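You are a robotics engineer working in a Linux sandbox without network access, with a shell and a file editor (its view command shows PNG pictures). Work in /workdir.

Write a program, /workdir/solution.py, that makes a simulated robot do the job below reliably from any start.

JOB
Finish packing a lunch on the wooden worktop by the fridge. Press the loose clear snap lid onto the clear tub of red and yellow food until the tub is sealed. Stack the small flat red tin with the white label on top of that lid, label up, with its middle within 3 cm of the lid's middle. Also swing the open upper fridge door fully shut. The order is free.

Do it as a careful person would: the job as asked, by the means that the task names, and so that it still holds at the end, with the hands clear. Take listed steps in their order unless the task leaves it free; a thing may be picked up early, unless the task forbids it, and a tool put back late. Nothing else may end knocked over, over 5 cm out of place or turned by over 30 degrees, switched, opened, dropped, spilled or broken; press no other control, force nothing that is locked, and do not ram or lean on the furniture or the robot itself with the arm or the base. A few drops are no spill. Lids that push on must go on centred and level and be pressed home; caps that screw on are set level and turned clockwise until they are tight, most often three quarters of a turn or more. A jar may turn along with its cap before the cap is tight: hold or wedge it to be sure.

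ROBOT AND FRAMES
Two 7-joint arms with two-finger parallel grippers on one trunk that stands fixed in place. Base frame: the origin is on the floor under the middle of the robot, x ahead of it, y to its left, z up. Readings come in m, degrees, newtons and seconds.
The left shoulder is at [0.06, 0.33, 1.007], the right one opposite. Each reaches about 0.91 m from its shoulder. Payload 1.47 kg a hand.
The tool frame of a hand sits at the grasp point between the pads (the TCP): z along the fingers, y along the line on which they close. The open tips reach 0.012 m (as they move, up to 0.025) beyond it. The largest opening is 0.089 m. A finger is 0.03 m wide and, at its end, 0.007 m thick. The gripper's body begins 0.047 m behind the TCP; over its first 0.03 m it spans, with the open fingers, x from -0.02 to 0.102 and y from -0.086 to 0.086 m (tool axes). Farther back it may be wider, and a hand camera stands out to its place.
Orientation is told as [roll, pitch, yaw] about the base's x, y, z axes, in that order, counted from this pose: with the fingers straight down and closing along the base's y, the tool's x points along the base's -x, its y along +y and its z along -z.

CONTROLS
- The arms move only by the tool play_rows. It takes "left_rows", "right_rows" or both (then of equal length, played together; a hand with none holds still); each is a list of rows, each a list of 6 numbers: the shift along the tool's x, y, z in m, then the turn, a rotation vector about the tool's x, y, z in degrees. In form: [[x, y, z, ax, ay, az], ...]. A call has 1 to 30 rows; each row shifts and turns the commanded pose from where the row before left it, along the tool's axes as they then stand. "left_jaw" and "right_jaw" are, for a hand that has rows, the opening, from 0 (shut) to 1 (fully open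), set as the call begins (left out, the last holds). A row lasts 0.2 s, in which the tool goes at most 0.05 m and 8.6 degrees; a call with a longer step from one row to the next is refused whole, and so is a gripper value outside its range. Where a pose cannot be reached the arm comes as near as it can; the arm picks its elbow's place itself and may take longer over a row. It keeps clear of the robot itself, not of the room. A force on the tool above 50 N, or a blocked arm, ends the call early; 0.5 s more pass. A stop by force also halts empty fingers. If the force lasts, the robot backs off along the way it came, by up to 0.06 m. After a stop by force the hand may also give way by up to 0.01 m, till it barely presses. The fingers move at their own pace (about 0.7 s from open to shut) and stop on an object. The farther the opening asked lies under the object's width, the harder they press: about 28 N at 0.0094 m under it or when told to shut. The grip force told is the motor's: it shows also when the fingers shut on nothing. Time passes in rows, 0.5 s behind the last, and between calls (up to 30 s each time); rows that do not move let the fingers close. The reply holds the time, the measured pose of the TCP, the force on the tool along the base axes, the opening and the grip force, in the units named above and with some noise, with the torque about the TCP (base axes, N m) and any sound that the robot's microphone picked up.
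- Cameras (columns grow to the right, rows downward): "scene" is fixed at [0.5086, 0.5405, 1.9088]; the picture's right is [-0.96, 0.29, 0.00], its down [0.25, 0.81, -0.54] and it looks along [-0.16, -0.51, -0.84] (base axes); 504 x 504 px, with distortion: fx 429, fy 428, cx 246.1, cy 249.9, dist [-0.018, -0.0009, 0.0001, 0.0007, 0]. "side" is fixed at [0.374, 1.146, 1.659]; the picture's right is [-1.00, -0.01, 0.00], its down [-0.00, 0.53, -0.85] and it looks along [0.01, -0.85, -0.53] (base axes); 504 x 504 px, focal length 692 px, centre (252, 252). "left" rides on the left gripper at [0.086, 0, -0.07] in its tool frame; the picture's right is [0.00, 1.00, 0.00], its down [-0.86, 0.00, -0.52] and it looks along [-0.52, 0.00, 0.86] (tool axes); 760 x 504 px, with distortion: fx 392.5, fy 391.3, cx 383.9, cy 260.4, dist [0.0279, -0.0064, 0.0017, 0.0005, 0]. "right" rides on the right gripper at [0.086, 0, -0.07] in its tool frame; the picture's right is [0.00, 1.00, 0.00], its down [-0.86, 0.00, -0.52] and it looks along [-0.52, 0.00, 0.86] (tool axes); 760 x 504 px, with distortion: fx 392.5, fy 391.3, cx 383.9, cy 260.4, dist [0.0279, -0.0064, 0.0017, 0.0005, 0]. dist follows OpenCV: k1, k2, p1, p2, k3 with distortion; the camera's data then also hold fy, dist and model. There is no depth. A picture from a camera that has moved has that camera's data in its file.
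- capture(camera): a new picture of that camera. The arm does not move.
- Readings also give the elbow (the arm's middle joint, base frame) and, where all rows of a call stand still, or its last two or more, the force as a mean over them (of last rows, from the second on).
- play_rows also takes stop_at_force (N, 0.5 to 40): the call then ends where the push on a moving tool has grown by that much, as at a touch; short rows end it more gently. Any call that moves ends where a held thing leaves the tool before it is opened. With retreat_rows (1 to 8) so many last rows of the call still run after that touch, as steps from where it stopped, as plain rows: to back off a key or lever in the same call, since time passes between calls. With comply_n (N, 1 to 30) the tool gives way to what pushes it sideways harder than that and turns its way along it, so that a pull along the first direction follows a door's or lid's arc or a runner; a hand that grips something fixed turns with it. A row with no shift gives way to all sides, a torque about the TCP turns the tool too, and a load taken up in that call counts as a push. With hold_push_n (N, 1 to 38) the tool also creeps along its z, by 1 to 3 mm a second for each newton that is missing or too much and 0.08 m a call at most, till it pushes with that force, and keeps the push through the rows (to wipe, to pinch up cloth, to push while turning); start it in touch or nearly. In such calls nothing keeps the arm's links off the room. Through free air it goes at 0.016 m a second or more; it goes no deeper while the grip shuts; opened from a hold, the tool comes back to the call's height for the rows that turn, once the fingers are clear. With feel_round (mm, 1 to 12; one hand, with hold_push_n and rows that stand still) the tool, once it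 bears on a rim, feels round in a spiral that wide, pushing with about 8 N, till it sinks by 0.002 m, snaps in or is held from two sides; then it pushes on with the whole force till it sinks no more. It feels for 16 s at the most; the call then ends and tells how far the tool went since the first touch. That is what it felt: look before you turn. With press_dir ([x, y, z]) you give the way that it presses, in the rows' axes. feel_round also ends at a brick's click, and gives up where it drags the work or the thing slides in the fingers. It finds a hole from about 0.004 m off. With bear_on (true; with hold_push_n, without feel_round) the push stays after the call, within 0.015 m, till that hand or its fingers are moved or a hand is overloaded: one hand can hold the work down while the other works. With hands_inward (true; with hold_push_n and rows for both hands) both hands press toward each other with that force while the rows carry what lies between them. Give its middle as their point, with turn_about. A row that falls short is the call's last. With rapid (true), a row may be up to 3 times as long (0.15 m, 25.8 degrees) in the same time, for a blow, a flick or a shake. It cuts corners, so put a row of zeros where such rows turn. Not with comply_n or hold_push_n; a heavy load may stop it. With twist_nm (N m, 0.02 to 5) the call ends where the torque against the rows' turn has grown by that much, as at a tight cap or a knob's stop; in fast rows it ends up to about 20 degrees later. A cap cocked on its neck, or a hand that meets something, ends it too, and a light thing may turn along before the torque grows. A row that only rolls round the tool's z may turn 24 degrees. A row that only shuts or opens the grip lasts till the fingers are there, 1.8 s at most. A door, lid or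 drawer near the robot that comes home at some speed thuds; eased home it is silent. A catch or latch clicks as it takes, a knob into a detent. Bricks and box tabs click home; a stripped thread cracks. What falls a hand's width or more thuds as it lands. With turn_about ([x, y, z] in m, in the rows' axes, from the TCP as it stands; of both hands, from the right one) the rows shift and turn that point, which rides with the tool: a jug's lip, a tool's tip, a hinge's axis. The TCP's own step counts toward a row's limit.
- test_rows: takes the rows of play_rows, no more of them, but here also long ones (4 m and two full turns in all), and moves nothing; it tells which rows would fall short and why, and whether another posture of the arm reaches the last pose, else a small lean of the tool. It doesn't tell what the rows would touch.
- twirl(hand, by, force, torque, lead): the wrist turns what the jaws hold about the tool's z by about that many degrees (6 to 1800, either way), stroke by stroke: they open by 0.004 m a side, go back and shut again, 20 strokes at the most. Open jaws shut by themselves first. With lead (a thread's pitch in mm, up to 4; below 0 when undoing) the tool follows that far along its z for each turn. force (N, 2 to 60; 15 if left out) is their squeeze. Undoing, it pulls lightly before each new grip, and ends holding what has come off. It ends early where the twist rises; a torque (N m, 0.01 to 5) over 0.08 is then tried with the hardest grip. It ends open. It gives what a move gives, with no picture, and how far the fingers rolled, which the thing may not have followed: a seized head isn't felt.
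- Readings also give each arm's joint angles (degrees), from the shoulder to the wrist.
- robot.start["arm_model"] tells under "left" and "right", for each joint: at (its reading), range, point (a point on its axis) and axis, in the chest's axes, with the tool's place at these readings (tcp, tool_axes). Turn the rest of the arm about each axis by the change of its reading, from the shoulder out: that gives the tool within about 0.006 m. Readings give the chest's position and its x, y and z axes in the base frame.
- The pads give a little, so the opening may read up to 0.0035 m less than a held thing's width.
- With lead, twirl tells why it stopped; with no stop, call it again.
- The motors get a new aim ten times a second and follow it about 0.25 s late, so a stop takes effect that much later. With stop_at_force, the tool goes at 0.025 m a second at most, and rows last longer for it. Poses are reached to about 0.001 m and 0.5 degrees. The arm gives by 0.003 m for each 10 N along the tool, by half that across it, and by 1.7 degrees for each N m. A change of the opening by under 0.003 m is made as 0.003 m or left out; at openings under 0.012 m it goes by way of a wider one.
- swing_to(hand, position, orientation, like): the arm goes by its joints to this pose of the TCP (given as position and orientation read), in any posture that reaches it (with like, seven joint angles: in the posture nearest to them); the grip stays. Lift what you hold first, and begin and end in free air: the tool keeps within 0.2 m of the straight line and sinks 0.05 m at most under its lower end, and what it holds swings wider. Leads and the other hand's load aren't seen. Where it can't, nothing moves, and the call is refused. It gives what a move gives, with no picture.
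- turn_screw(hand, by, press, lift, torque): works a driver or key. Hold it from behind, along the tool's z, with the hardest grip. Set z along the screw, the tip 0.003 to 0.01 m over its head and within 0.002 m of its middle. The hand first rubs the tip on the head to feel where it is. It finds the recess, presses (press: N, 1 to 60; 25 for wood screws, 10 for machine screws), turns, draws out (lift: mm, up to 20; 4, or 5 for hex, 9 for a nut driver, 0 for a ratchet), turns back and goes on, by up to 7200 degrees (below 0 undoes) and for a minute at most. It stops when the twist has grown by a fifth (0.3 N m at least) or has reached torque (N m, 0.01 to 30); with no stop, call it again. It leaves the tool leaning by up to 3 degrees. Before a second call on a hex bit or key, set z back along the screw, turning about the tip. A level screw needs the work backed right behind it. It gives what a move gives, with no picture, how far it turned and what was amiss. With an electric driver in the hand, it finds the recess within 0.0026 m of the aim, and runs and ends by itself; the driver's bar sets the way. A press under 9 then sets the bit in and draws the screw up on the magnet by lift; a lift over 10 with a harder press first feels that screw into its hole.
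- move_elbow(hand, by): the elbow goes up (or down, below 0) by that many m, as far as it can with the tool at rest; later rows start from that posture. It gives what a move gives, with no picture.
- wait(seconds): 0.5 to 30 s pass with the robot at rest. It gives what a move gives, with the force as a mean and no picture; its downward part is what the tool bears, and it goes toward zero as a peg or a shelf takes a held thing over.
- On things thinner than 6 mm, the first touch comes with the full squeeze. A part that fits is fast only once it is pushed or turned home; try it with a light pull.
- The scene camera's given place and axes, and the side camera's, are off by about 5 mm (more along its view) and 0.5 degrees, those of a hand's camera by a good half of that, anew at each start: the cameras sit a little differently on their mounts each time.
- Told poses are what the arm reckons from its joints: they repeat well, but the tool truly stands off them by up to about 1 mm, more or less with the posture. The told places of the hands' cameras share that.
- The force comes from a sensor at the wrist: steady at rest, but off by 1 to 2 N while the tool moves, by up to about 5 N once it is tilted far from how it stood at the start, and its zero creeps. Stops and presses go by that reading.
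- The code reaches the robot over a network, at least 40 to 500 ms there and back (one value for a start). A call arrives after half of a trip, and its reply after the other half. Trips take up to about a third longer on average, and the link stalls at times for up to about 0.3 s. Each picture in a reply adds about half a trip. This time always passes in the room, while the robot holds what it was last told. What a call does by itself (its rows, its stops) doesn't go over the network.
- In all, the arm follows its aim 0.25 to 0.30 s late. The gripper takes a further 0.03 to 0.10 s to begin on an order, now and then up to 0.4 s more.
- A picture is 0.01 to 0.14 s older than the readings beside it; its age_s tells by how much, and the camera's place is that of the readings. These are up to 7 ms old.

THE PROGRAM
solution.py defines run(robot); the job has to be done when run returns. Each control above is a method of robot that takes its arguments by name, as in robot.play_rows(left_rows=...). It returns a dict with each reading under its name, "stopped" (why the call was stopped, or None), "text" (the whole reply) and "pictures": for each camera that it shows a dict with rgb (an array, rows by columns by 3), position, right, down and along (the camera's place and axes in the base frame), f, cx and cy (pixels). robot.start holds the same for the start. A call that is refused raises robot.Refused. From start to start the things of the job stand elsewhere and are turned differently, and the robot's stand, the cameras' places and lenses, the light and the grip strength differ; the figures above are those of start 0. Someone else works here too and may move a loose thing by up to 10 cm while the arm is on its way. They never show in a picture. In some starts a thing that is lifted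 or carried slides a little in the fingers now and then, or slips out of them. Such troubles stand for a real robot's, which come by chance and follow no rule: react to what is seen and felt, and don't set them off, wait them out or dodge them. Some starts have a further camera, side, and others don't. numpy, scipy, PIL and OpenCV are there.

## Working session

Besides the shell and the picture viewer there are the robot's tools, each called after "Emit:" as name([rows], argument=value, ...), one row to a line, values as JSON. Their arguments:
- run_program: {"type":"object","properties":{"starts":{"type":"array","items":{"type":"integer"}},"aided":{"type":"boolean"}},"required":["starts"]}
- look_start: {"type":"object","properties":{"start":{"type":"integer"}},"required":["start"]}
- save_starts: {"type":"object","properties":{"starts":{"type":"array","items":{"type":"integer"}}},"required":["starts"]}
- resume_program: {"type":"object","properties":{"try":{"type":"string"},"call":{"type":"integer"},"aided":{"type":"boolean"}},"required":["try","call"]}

Start 0 reads:
t: 0.0
left_position: [0.3903, 0.0288, 1.1876]
left_orientation: [0.0, 0.0, 0.0]
left_contact_force: [0.0, 0.0, 0.0]
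left_wrist_torque: [0.0, 0.0, 0.0]
left_opening: 0.0888
left_grasp_force: 0.1
left_joint angles: [38.5, -1.2, 3.8, 81.7, 0.1, 99.6, -137.8]
left_elbow: [0.094, 0.2991, 1.301]
right_position: [0.2816, -0.6636, 1.2302]
right_orientation: [0.0, 0.0, 0.0]
right_contact_force: [0.0, 0.0, 0.0]
right_wrist_torque: [0.0, 0.0, 0.0]
right_opening: 0.0888
right_grasp_force: 0.1
right_joint angles: [-54.7, -6.6, -1.5, 79.8, -0.2, 106.7, 123.8]
right_elbow: [0.0698, -0.3462, 1.304]
chest position: [0.0, 0.0001, 1.007]
chest axes: [[1.0, -0.0002, 0.0], [0.0002, 1.0, 0.0], [0.0, 0.0, 1.0]]
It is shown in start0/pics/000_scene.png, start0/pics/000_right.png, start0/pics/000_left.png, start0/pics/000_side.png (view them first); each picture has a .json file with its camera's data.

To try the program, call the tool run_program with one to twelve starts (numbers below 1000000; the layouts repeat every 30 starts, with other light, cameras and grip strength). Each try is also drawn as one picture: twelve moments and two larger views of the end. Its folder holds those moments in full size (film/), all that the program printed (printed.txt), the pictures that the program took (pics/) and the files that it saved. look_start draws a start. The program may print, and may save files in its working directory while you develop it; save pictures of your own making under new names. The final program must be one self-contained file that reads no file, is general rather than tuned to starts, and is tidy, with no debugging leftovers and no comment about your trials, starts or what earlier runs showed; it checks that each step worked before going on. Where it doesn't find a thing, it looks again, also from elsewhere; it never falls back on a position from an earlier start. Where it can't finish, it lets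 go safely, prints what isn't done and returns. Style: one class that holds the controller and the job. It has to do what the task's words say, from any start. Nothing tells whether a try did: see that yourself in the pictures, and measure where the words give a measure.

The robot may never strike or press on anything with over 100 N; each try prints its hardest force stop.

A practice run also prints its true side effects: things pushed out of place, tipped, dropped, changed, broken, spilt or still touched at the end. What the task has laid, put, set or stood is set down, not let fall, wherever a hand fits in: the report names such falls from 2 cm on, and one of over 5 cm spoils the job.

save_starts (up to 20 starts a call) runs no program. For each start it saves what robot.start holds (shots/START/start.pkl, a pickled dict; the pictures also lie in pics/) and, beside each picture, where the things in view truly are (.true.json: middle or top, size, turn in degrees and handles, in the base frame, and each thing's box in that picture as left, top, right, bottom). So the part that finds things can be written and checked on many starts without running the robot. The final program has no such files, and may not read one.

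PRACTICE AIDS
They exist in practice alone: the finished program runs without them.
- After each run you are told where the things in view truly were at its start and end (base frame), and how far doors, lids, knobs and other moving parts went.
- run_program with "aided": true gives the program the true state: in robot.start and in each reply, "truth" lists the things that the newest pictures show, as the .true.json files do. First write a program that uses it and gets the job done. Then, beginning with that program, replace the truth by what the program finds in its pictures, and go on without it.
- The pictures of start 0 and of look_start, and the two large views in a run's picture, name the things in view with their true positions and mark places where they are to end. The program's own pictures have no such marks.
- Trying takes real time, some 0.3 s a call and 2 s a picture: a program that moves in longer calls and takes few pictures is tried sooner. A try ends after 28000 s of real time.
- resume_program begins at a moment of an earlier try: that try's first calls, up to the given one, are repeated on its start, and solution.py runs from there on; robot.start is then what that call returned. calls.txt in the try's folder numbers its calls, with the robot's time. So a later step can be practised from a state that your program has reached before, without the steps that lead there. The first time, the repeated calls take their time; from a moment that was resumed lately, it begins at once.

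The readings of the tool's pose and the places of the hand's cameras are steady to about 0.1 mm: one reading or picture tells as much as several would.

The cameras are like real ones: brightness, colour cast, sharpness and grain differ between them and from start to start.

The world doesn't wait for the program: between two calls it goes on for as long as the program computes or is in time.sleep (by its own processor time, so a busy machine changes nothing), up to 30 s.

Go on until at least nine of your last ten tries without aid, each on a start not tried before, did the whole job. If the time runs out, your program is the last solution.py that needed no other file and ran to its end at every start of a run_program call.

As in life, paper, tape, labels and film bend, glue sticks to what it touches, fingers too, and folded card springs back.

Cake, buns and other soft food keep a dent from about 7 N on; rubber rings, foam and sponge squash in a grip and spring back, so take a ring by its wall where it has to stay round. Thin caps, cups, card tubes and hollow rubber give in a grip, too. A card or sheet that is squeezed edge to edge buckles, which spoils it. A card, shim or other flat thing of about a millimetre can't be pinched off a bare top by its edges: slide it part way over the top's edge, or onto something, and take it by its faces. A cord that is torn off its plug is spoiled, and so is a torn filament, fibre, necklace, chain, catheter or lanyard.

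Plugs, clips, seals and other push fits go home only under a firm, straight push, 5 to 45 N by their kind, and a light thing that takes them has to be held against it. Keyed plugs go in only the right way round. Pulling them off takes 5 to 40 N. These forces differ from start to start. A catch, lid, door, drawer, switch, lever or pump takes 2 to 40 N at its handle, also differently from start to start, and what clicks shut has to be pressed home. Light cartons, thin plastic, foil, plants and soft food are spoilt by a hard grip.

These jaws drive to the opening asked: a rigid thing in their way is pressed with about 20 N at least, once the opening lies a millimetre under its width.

```bash
cd /workdir; ls -laR . | head -50; cat start0/pics/*.json; nproc; free -g; python3 -c "import cv2, scipy, numpy; print(cv2.__version__, scipy.__version__, numpy.__version__)"; pip list 2>/dev/null
```

```text
.:
total 16
drwxr-xr-x  4 agent agent 4096 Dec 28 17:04 .
drwxr-xr-x 22 root  root  4096 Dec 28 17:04 ..
drwxr-xr-x  2 agent agent 4096 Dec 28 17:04 pics
drwxr-xr-x  3 agent agent 4096 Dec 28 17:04 start0

./pics:
total 8
drwxr-xr-x 2 agent agent 4096 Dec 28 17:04 .
drwxr-xr-x 4 agent agent 4096 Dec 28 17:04 ..

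./start0:
total 12
drwxr-xr-x 3 agent agent 4096 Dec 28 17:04 .
drwxr-xr-x 4 agent agent 4096 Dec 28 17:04 ..
drwxr-xr-x 2 agent agent 4096 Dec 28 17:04 pics

./start0/pics:
total 1692
drwxr-xr-x 2 agent agent   4096 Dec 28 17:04 .
drwxr-xr-x 3 agent agent   4096 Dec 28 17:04 ..
-rw-r--r-- 1 agent agent    275 Jan  1  1970 000_left.json
-rw-r--r-- 1 agent agent 466707 Jan  1  1970 000_left.png
-rw-r--r-- 1 agent agent    275 Jan  1  1970 000_right.json
-rw-r--r-- 1 agent agent 557184 Jan  1  1970 000_right.png
-rw-r--r-- 1 agent agent    276 Jan  1  1970 000_scene.json
-rw-r--r-- 1 agent agent 346028 Jan  1  1970 000_scene.png
-rw-r--r-- 1 agent agent    193 Jan  1  1970 000_side.json
-rw-r--r-- 1 agent agent 328499 Jan  1  1970 000_side.png
{"position": [0.3039, 0.0283, 1.2583], "right": [-0.0004, 1.0, -0.0007], "down": [0.8558, 0.0007, 0.5174], "along": [0.5174, -0.0004, -0.8558], "f": 392.5, "cx": 383.9, "cy": 260.4, "fy": 391.3, "dist": [0.0279, -0.0064, 0.0017, 0.0005, 0], "model": "radial", "age_s": 0.142}{"position": [0.1957, -0.6634, 1.2997], "right": [-0.0006, 1.0, -0.0014], "down": [0.8558, 0.0013, 0.5174], "along": [0.5174, -0.001, -0.8558], "f": 392.5, "cx": 383.9, "cy": 260.4, "fy": 391.3, "dist": [0.0279, -0.0064, 0.0017, 0.0005, 0], "model": "radial", "age_s": 0.129}{"position": [0.5086, 0.5405, 1.9088], "right": [-0.9557, 0.2945, 0.0], "down": [0.2486, 0.8067, -0.5361], "along": [-0.1579, -0.5123, -0.8441], "f": 429.0, "cx": 246.1, "cy": 249.9, "fy": 428.0, "dist": [-0.018, -0.0009, 0.0001, 0.0007, 0], "model": "radial", "age_s": 0.134}{"position": [0.374, 1.146, 1.659], "right": [-1.0, -0.0084, 0.0], "down": [-0.0044, 0.5273, -0.8497], "along": [0.0072, -0.8496, -0.5273], "f": 692.4, "cx": 252.0, "cy": 252.0, "age_s": 0.125}2
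               total        used        free      shared  buff/cache   available
Mem:               3           0           3           0           0           3
Swap:              0           0           0
4.12.0 1.16.1 2.3.5
```

View /workdir/start0/pics/000_scene.png

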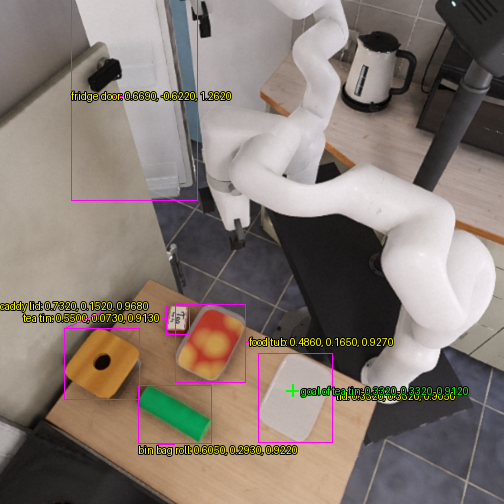

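View /workdir/start0/pics/000_right.png

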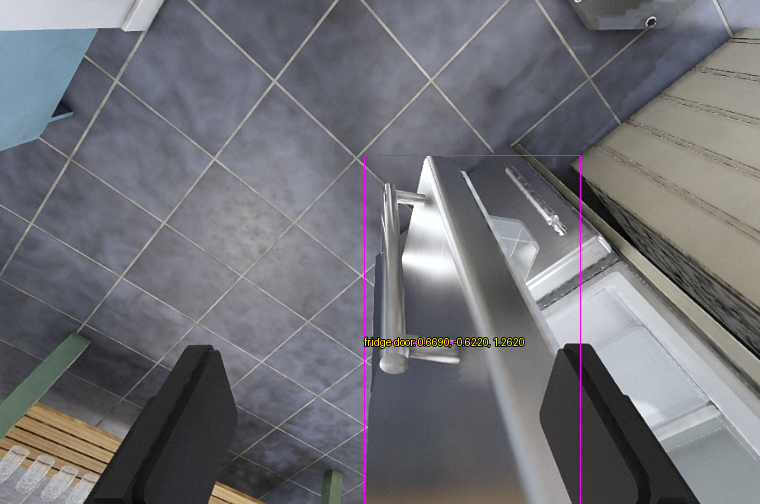

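View /workdir/start0/pics/000_left.png

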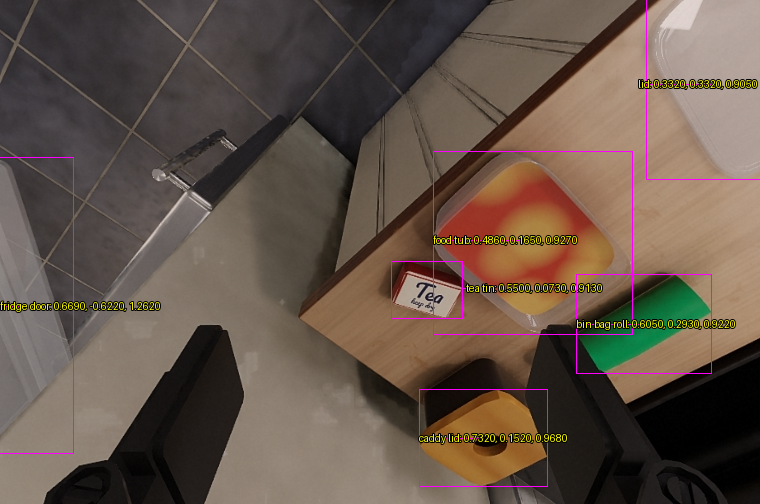

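View /workdir/start0/pics/000_side.png

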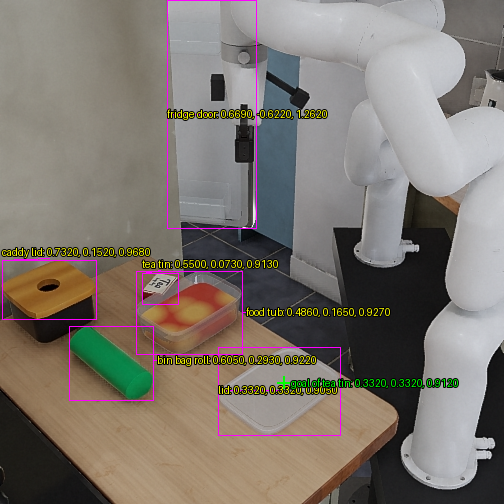

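Emit:
save_starts(starts=[0,1,2,3,4,5,6,7,8,9,10,11,12,13,14,15,16,17,18,19])

```text
shots/0: start.pkl, pics/000_scene.true.json, pics/000_right.true.json, pics/000_left.true.json, pics/000_side.true.json
shots/1: start.pkl, pics/000_scene.true.json, pics/000_right.true.json, pics/000_left.true.json, pics/000_side.true.json
shots/2: start.pkl, pics/000_scene.true.json, pics/000_right.true.json, pics/000_left.true.json, pics/000_side.true.json
shots/3: start.pkl, pics/000_scene.true.json, pics/000_right.true.json, pics/000_left.true.json, pics/000_side.true.json
shots/4: start.pkl, pics/000_scene.true.json, pics/000_right.true.json, pics/000_left.true.json, pics/000_side.true.json
shots/5: start.pkl, pics/000_scene.true.json, pics/000_right.true.json, pics/000_left.true.json, pics/000_side.true.json
shots/6: start.pkl, pics/000_scene.true.json, pics/000_right.true.json, pics/000_left.true.json, pics/000_side.true.json
shots/7: start.pkl, pics/000_scene.true.json, pics/000_right.true.json, pics/000_left.true.json, pics/000_side.true.json
shots/8: start.pkl, pics/000_scene.true.json, pics/000_right.true.json, pics/000_left.true.json, pics/000_side.true.json
shots/9: start.pkl, pics/000_scene.true.json, pics/000_right.true.json, pics/000_left.true.json, pics/000_side.true.json
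shots/10: start.pkl, pics/000_scene.true.json, pics/000_right.true.json, pics/000_left.true.json, pics/000_side.true.json
shots/11: start.pkl, pics/000_scene.true.json, pics/000_right.true.json, pics/000_left.true.json, pics/000_side.true.json
shots/12: start.pkl, pics/000_scene.true.json, pics/000_right.true.json, pics/000_left.true.json, pics/000_side.true.json
shots/13: start.pkl, pics/000_scene.true.json, pics/000_right.true.json, pics/000_left.true.json, pics/000_side.true.json
shots/14: start.pkl, pics/000_scene.true.json, pics/000_right.true.json, pics/000_left.true.json, pics/000_side.true.json
shots/15: start.pkl, pics/000_scene.true.json, pics/000_right.true.json, pics/000_left.true.json, pics/000_side.true.json
shots/16: start.pkl, pics/000_scene.true.json, pics/000_right.true.json, pics/000_left.true.json, pics/000_side.true.json
shots/17: start.pkl, pics/000_scene.true.json, pics/000_right.true.json, pics/000_left.true.json, pics/000_side.true.json
shots/18: start.pkl, pics/000_scene.true.json, pics/000_right.true.json, pics/000_left.true.json, pics/000_side.true.json
shots/19: start.pkl, pics/000_scene.true.json, pics/000_right.true.json, pics/000_left.true.json, pics/000_side.true.json
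```

```bash
cd /workdir; ls shots/0 shots/0/pics; cat shots/0/pics/*.true.json; python3 -c "
import pickle, numpy as np
d=pickle.load(open('shots/0/start.pkl','rb'))
for k,v in d.items():
    if k=='pictures':
        for c,p in v.items(): print(c,{kk:(vv if kk!='rgb' else vv.shape) for kk,vv in p.items()})
    else: print(k,repr(v))
"
```

```text
shots/0:
pics
start.pkl

shots/0/pics:
000_left.json
000_left.png
000_left.true.json
000_right.json
000_right.png
000_right.true.json
000_scene.json
000_scene.png
000_scene.true.json
000_side.json
000_side.png
000_side.true.json
{"time_s": 0.0, "things": [{"name": "fridge door", "centre": [0.669, -0.622, 1.262], "handles": [[0.405, -0.658, 0.924]], "moves": "turns", "axis": [0.0, 0.0, 1.0], "pivot": [0.952, -0.683, 1.265], "now": 35.0, "shut_open": [0.0, 112.0], "box": [-18, 157, 73, 453]}, {"name": "food tub", "centre": [0.486, 0.165, 0.927], "size": [0.171, 0.118, 0.053], "yaw": -132.0, "tilt": 0, "foot_top_z": [0.9, 0.953], "box": [433, 151, 632, 334]}, {"name": "tea tin", "centre": [0.55, 0.073, 0.913], "size": [0.066, 0.046, 0.026], "yaw": 70.0, "tilt": 0, "foot_top_z": [0.9, 0.926], "box": [391, 261, 462, 318]}, {"name": "lid", "centre": [0.332, 0.332, 0.905], "size": [0.183, 0.126, 0.01], "yaw": 45.0, "tilt": 0, "foot_top_z": [0.9, 0.909], "box": [646, -5, 786, 179]}, {"name": "caddy lid", "centre": [0.732, 0.152, 0.968], "size": [0.128, 0.128, 0.012], "yaw": 45.0, "tilt": 0, "foot_top_z": [0.962, 0.974], "box": [419, 389, 547, 486]}, {"name": "bin bag roll", "centre": [0.605, 0.293, 0.922], "size": [0.16, 0.05, 0.045], "yaw": 135.0, "tilt": 0, "foot_top_z": [0.9, 0.945], "box": [576, 274, 711, 373]}]}{"time_s": 0.0, "things": [{"name": "fridge door", "centre": [0.669, -0.622, 1.262], "handles": [[0.405, -0.658, 0.924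]], "moves": "turns", "axis": [0.0, 0.0, 1.0], "pivot": [0.952, -0.683, 1.265], "now": 35.0, "shut_open": [0.0, 112.0], "box": [364, 155, 580, 525]}, {"name": "food tub", "centre": [0.486, 0.165, 0.927], "size": [0.171, 0.118, 0.053], "yaw": -132.0, "tilt": 0, "foot_top_z": [0.9, 0.953]}, {"name": "tea tin", "centre": [0.55, 0.073, 0.913], "size": [0.066, 0.046, 0.026], "yaw": 70.0, "tilt": 0, "foot_top_z": [0.9, 0.926]}, {"name": "lid", "centre": [0.332, 0.332, 0.905], "size": [0.183, 0.126, 0.01], "yaw": 45.0, "tilt": 0, "foot_top_z": [0.9, 0.909]}, {"name": "caddy lid", "centre": [0.732, 0.152, 0.968], "size": [0.128, 0.128, 0.012], "yaw": 45.0, "tilt": 0, "foot_top_z": [0.962, 0.974]}, {"name": "bin bag roll", "centre": [0.605, 0.293, 0.922], "size": [0.16, 0.05, 0.045], "yaw": 135.0, "tilt": 0, "foot_top_z": [0.9, 0.945]}]}{"time_s": 0.0, "things": [{"name": "fridge door", "centre": [0.669, -0.622, 1.262], "handles": [[0.405, -0.658, 0.924]], "moves": "turns", "axis": [0.0, 0.0, 1.0], "pivot": [0.952, -0.683, 1.265], "now": 35.0, "shut_open": [0.0, 112.0], "box": [71, -10, 197, 200]}, {"name": "food tub", "centre": [0.486, 0.165, 0.927], "size": [0.171, 0.118, 0.053], "yaw": -132.0, "tilt": 0, "foot_top_z": [0.9, 0.953], "box": [175, 304, 245, 382]}, {"name": "tea tin", "centre": [0.55, 0.073, 0.913], "size": [0.066, 0.046, 0.026], "yaw": 70.0, "tilt": 0, "foot_top_z": [0.9, 0.926], "box": [166, 305, 189, 334]}, {"name": "lid", "centre": [0.332, 0.332, 0.905], "size": [0.183, 0.126, 0.01], "yaw": 45.0, "tilt": 0, "foot_top_z": [0.9, 0.909], "box": [258, 353, 332, 442]}, {"name": "caddy lid", "centre": [0.732, 0.152, 0.968], "size": [0.128, 0.128, 0.012], "yaw": 45.0, "tilt": 0, "foot_top_z": [0.962, 0.974], "box": [64, 328, 139, 399]}, {"name": "bin bag roll", "centre":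 [0.605, 0.293, 0.922], "size": [0.16, 0.05, 0.045], "yaw": 135.0, "tilt": 0, "foot_top_z": [0.9, 0.945], "box": [138, 385, 211, 443]}]}{"time_s": 0.0, "things": [{"name": "fridge door", "centre": [0.669, -0.622, 1.262], "handles": [[0.405, -0.658, 0.924]], "moves": "turns", "axis": [0.0, 0.0, 1.0], "pivot": [0.952, -0.683, 1.265], "now": 35.0, "shut_open": [0.0, 112.0], "box": [167, 0, 256, 228]}, {"name": "food tub", "centre": [0.486, 0.165, 0.927], "size": [0.171, 0.118, 0.053], "yaw": -132.0, "tilt": 0, "foot_top_z": [0.9, 0.953], "box": [136, 271, 242, 354]}, {"name": "tea tin", "centre": [0.55, 0.073, 0.913], "size": [0.066, 0.046, 0.026], "yaw": 70.0, "tilt": 0, "foot_top_z": [0.9, 0.926], "box": [142, 273, 178, 304]}, {"name": "lid", "centre": [0.332, 0.332, 0.905], "size": [0.183, 0.126, 0.01], "yaw": 45.0, "tilt": 0, "foot_top_z": [0.9, 0.909], "box": [218, 347, 340, 435]}, {"name": "caddy lid", "centre": [0.732, 0.152, 0.968], "size": [0.128, 0.128, 0.012], "yaw": 45.0, "tilt": 0, "foot_top_z": [0.962, 0.974], "box": [2, 260, 96, 319]}, {"name": "bin bag roll", "centre": [0.605, 0.293, 0.922], "size": [0.16, 0.05, 0.045], "yaw": 135.0, "tilt": 0, "foot_top_z": [0.9, 0.945], "box": [69, 326, 153, 400]}]}stopped None
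text 't: 0.0\nleft_position: [0.3903, 0.0288, 1.1876]\nleft_orientation: [0.0, 0.0, 0.0]\nleft_contact_force: [0.0, 0.0, 0.0]\nleft_wrist_torque: [0.0, 0.0, 0.0]\nleft_opening: 0.0888\nleft_grasp_force: 0.1\nleft_joint angles: [38.5, -1.2, 3.8, 81.7, 0.1, 99.6, -137.8]\nleft_elbow: [0.094, 0.2991, 1.301]\nright_position: [0.2816, -0.6636, 1.2302]\nright_orientation: [0.0, 0.0, 0.0]\nright_contact_force: [0.0, 0.0, 0.0]\nright_wrist_torque: [0.0, 0.0, 0.0]\nright_opening: 0.0888\nright_grasp_force: 0.1\nright_joint angles: [-54.7, -6.6, -1.5, 79.8, -0.2, 106.7, 123.8]\nright_elbow: [0.0698, -0.3462, 1.304]\nchest position: [0.0, 0.0001, 1.007]\nchest axes: [[1.0, -0.0002, 0.0], [0.0002, 1.0, 0.0], [0.0, 0.0, 1.0]]'
t 0.0
left_position [0.3903, 0.0288, 1.1876]
left_orientation [0.0, 0.0, 0.0]
left_contact_force [0.0, 0.0, 0.0]
left_wrist_torque [0.0, 0.0, 0.0]
left_opening 0.0888
left_grasp_force 0.1
left_joint angles [38.5, -1.2, 3.8, 81.7, 0.1, 99.6, -137.8]
left_elbow [0.094, 0.2991, 1.301]
right_position [0.2816, -0.6636, 1.2302]
right_orientation [0.0, 0.0, 0.0]
right_contact_force [0.0, 0.0, 0.0]
right_wrist_torque [0.0, 0.0, 0.0]
right_opening 0.0888
right_grasp_force 0.1
right_joint angles [-54.7, -6.6, -1.5, 79.8, -0.2, 106.7, 123.8]
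right_elbow [0.0698, -0.3462, 1.304]
chest position [0.0, 0.0001, 1.007]
chest axes [[1.0, -0.0002, 0.0], [0.0002, 1.0, 0.0], [0.0, 0.0, 1.0]]
scene {'position': array([0.5086, 0.5405, 1.9088]), 'right': array([-0.9557,  0.2945,  0.    ]), 'down': array([ 0.2486,  0.8067, -0.5361]), 'along': array([-0.1579, -0.5123, -0.8441]), 'f': 429.0, 'cx': 246.1, 'cy': 249.9, 'fy': 428.0, 'dist': array([-0.018 , -0.0009,  0.0001,  0.0007,  0.    ]), 'model': 'radial', 'age_s': 0.134, 'rgb': (504, 504, 3)}
right {'position': array([ 0.1957, -0.6634,  1.2997]), 'right': array([-6.0e-04,  1.0e+00, -1.4e-03]), 'down': array([0.8558, 0.0013, 0.5174]), 'along': array([ 0.5174, -0.001 , -0.8558]), 'f': 392.5, 'cx': 383.9, 'cy': 260.4, 'fy': 391.3, 'dist': array([ 0.0279, -0.0064,  0.0017,  0.0005,  0.    ]), 'model': 'radial', 'age_s': 0.129, 'rgb': (504, 760, 3)}
left {'position': array([0.3039, 0.0283, 1.2583]), 'right': array([-4.e-04,  1.e+00, -7.e-04]), 'down': array([8.558e-01, 7.000e-04, 5.174e-01]), 'along': array([ 5.174e-01, -4.000e-04, -8.558e-01]), 'f': 392.5, 'cx': 383.9, 'cy': 260.4, 'fy': 391.3, 'dist': array([ 0.0279, -0.0064,  0.0017,  0.0005,  0.    ]), 'model': 'radial', 'age_s': 0.142, 'rgb': (504, 760, 3)}
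side {'position': array([0.374, 1.146, 1.659]), 'right': array([-1.    , -0.0084,  0.    ]), 'down': array([-0.0044,  0.5273, -0.8497]), 'along': array([ 0.0072, -0.8496, -0.5273]), 'f': 692.4, 'cx': 252.0, 'cy': 252.0, 'age_s': 0.125, 'rgb': (504, 504, 3)}
arm_model {'left': {'at': [38.48, -1.24, 3.78, 81.66, 0.08, 99.57, -137.75], 'range': [[-175.0, 175.0], [-116.0, 118.0], [-175.0, 175.0], [-3.0, 181.0], [-175.0, 175.0], [-95.0, 178.0], [-175.0, 175.0]], 'point': [[0.06, 0.33, 0.0], [0.06, 0.33, 0.0], [0.0551, 0.3339, 0.2929], [0.0939, 0.2986, 0.2941], [0.3342, 0.08, 0.4274], [0.3342, 0.08, 0.4274], [0.3904, 0.0289, 0.3304]], 'axis': [[0.0, 0.0, -1.0], [0.6222, 0.7828, 0.0], [0.0169, -0.0134, -0.9998], [0.6725, 0.7401, 0.0014], [-0.7296, 0.6633, -0.1663], [0.6727, 0.7399, 0.0], [0.0, 0.0, 1.0]], 'slides': [False, False, False, False, False, False, False], 'tcp': [0.3904, 0.0289, 0.1806], 'tool_axes': [[-1.0, 0.0004, 0.0], [0.0004, 1.0, 0.0], [0.0, 0.0, -1.0]]}, 'right': {'at': [-54.68, -6.57, -1.48, 79.82, -0.18, 106.7, 123.79], 'range': [[-175.0, 175.0], [-116.0, 118.0], [-175.0, 175.0], [-3.0, 181.0], [-175.0, 175.0], [-95.0, 178.0], [-175.0, 175.0]], 'point': [[0.06, -0.33, 0.0], [0.06, -0.33, 0.0], [0.0406, -0.3026, 0.2911], [0.0696, -0.346, 0.2971], [0.2394, -0.6001, 0.47], [0.2394, -0.6001, 0.47], [0.2817, -0.6634, 0.373]], 'axis': [[0.0, 0.0, 1.0], [0.816, 0.5781, 0.0], [-0.0662, 0.0934, 0.9934], [0.8306, 0.5569, 0.003], [0.5326, -0.7958, 0.2881], [0.8311, 0.5561, -0.0001], [0.0004, -0.0007, -1.0]], 'slides': [False, False, False, False, False, False, False], 'tcp': [0.2818, -0.6635, 0.2232], 'tool_axes': [[-1.0, 0.0, -0.0004], [0.0001, 1.0, -0.0007], [0.0004, -0.0007, -1.0]]}}
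```

Emit:
save_starts(starts=[20,21,22,23,24,25,26,27,28,29,30,31,32,33,34,35,36,37,38,39])

```text
shots/20: start.pkl, pics/000_scene.true.json, pics/000_right.true.json, pics/000_left.true.json, pics/000_side.true.json
shots/21: start.pkl, pics/000_scene.true.json, pics/000_right.true.json, pics/000_left.true.json, pics/000_side.true.json
shots/22: start.pkl, pics/000_scene.true.json, pics/000_right.true.json, pics/000_left.true.json, pics/000_side.true.json
shots/23: start.pkl, pics/000_scene.true.json, pics/000_right.true.json, pics/000_left.true.json, pics/000_side.true.json
shots/24: start.pkl, pics/000_scene.true.json, pics/000_right.true.json, pics/000_left.true.json, pics/000_side.true.json
shots/25: start.pkl, pics/000_scene.true.json, pics/000_right.true.json, pics/000_left.true.json, pics/000_side.true.json
shots/26: start.pkl, pics/000_scene.true.json, pics/000_right.true.json, pics/000_left.true.json, pics/000_side.true.json
shots/27: start.pkl, pics/000_scene.true.json, pics/000_right.true.json, pics/000_left.true.json, pics/000_side.true.json
shots/28: start.pkl, pics/000_scene.true.json, pics/000_right.true.json, pics/000_left.true.json, pics/000_side.true.json
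shots/29: start.pkl, pics/000_scene.true.json, pics/000_right.true.json, pics/000_left.true.json, pics/000_side.true.json
shots/30: start.pkl, pics/000_scene.true.json, pics/000_right.true.json, pics/000_left.true.json, pics/000_side.true.json
shots/31: start.pkl, pics/000_scene.true.json, pics/000_right.true.json, pics/000_left.true.json, pics/000_side.true.json
shots/32: start.pkl, pics/000_scene.true.json, pics/000_right.true.json, pics/000_left.true.json, pics/000_side.true.json
shots/33: start.pkl, pics/000_scene.true.json, pics/000_right.true.json, pics/000_left.true.json, pics/000_side.true.json
shots/34: start.pkl, pics/000_scene.true.json, pics/000_right.true.json, pics/000_left.true.json, pics/000_side.true.json
shots/35: start.pkl, pics/000_scene.true.json, pics/000_right.true.json, pics/000_left.true.json, pics/000_side.true.json
shots/36: start.pkl, pics/000_scene.true.json, pics/000_right.true.json, pics/000_left.true.json, pics/000_side.true.json
shots/37: start.pkl, pics/000_scene.true.json, pics/000_right.true.json, pics/000_left.true.json, pics/000_side.true.json
shots/38: start.pkl, pics/000_scene.true.json, pics/000_right.true.json, pics/000_left.true.json, pics/000_side.true.json
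shots/39: start.pkl, pics/000_scene.true.json, pics/000_right.true.json, pics/000_left.true.json, pics/000_side.true.json
```

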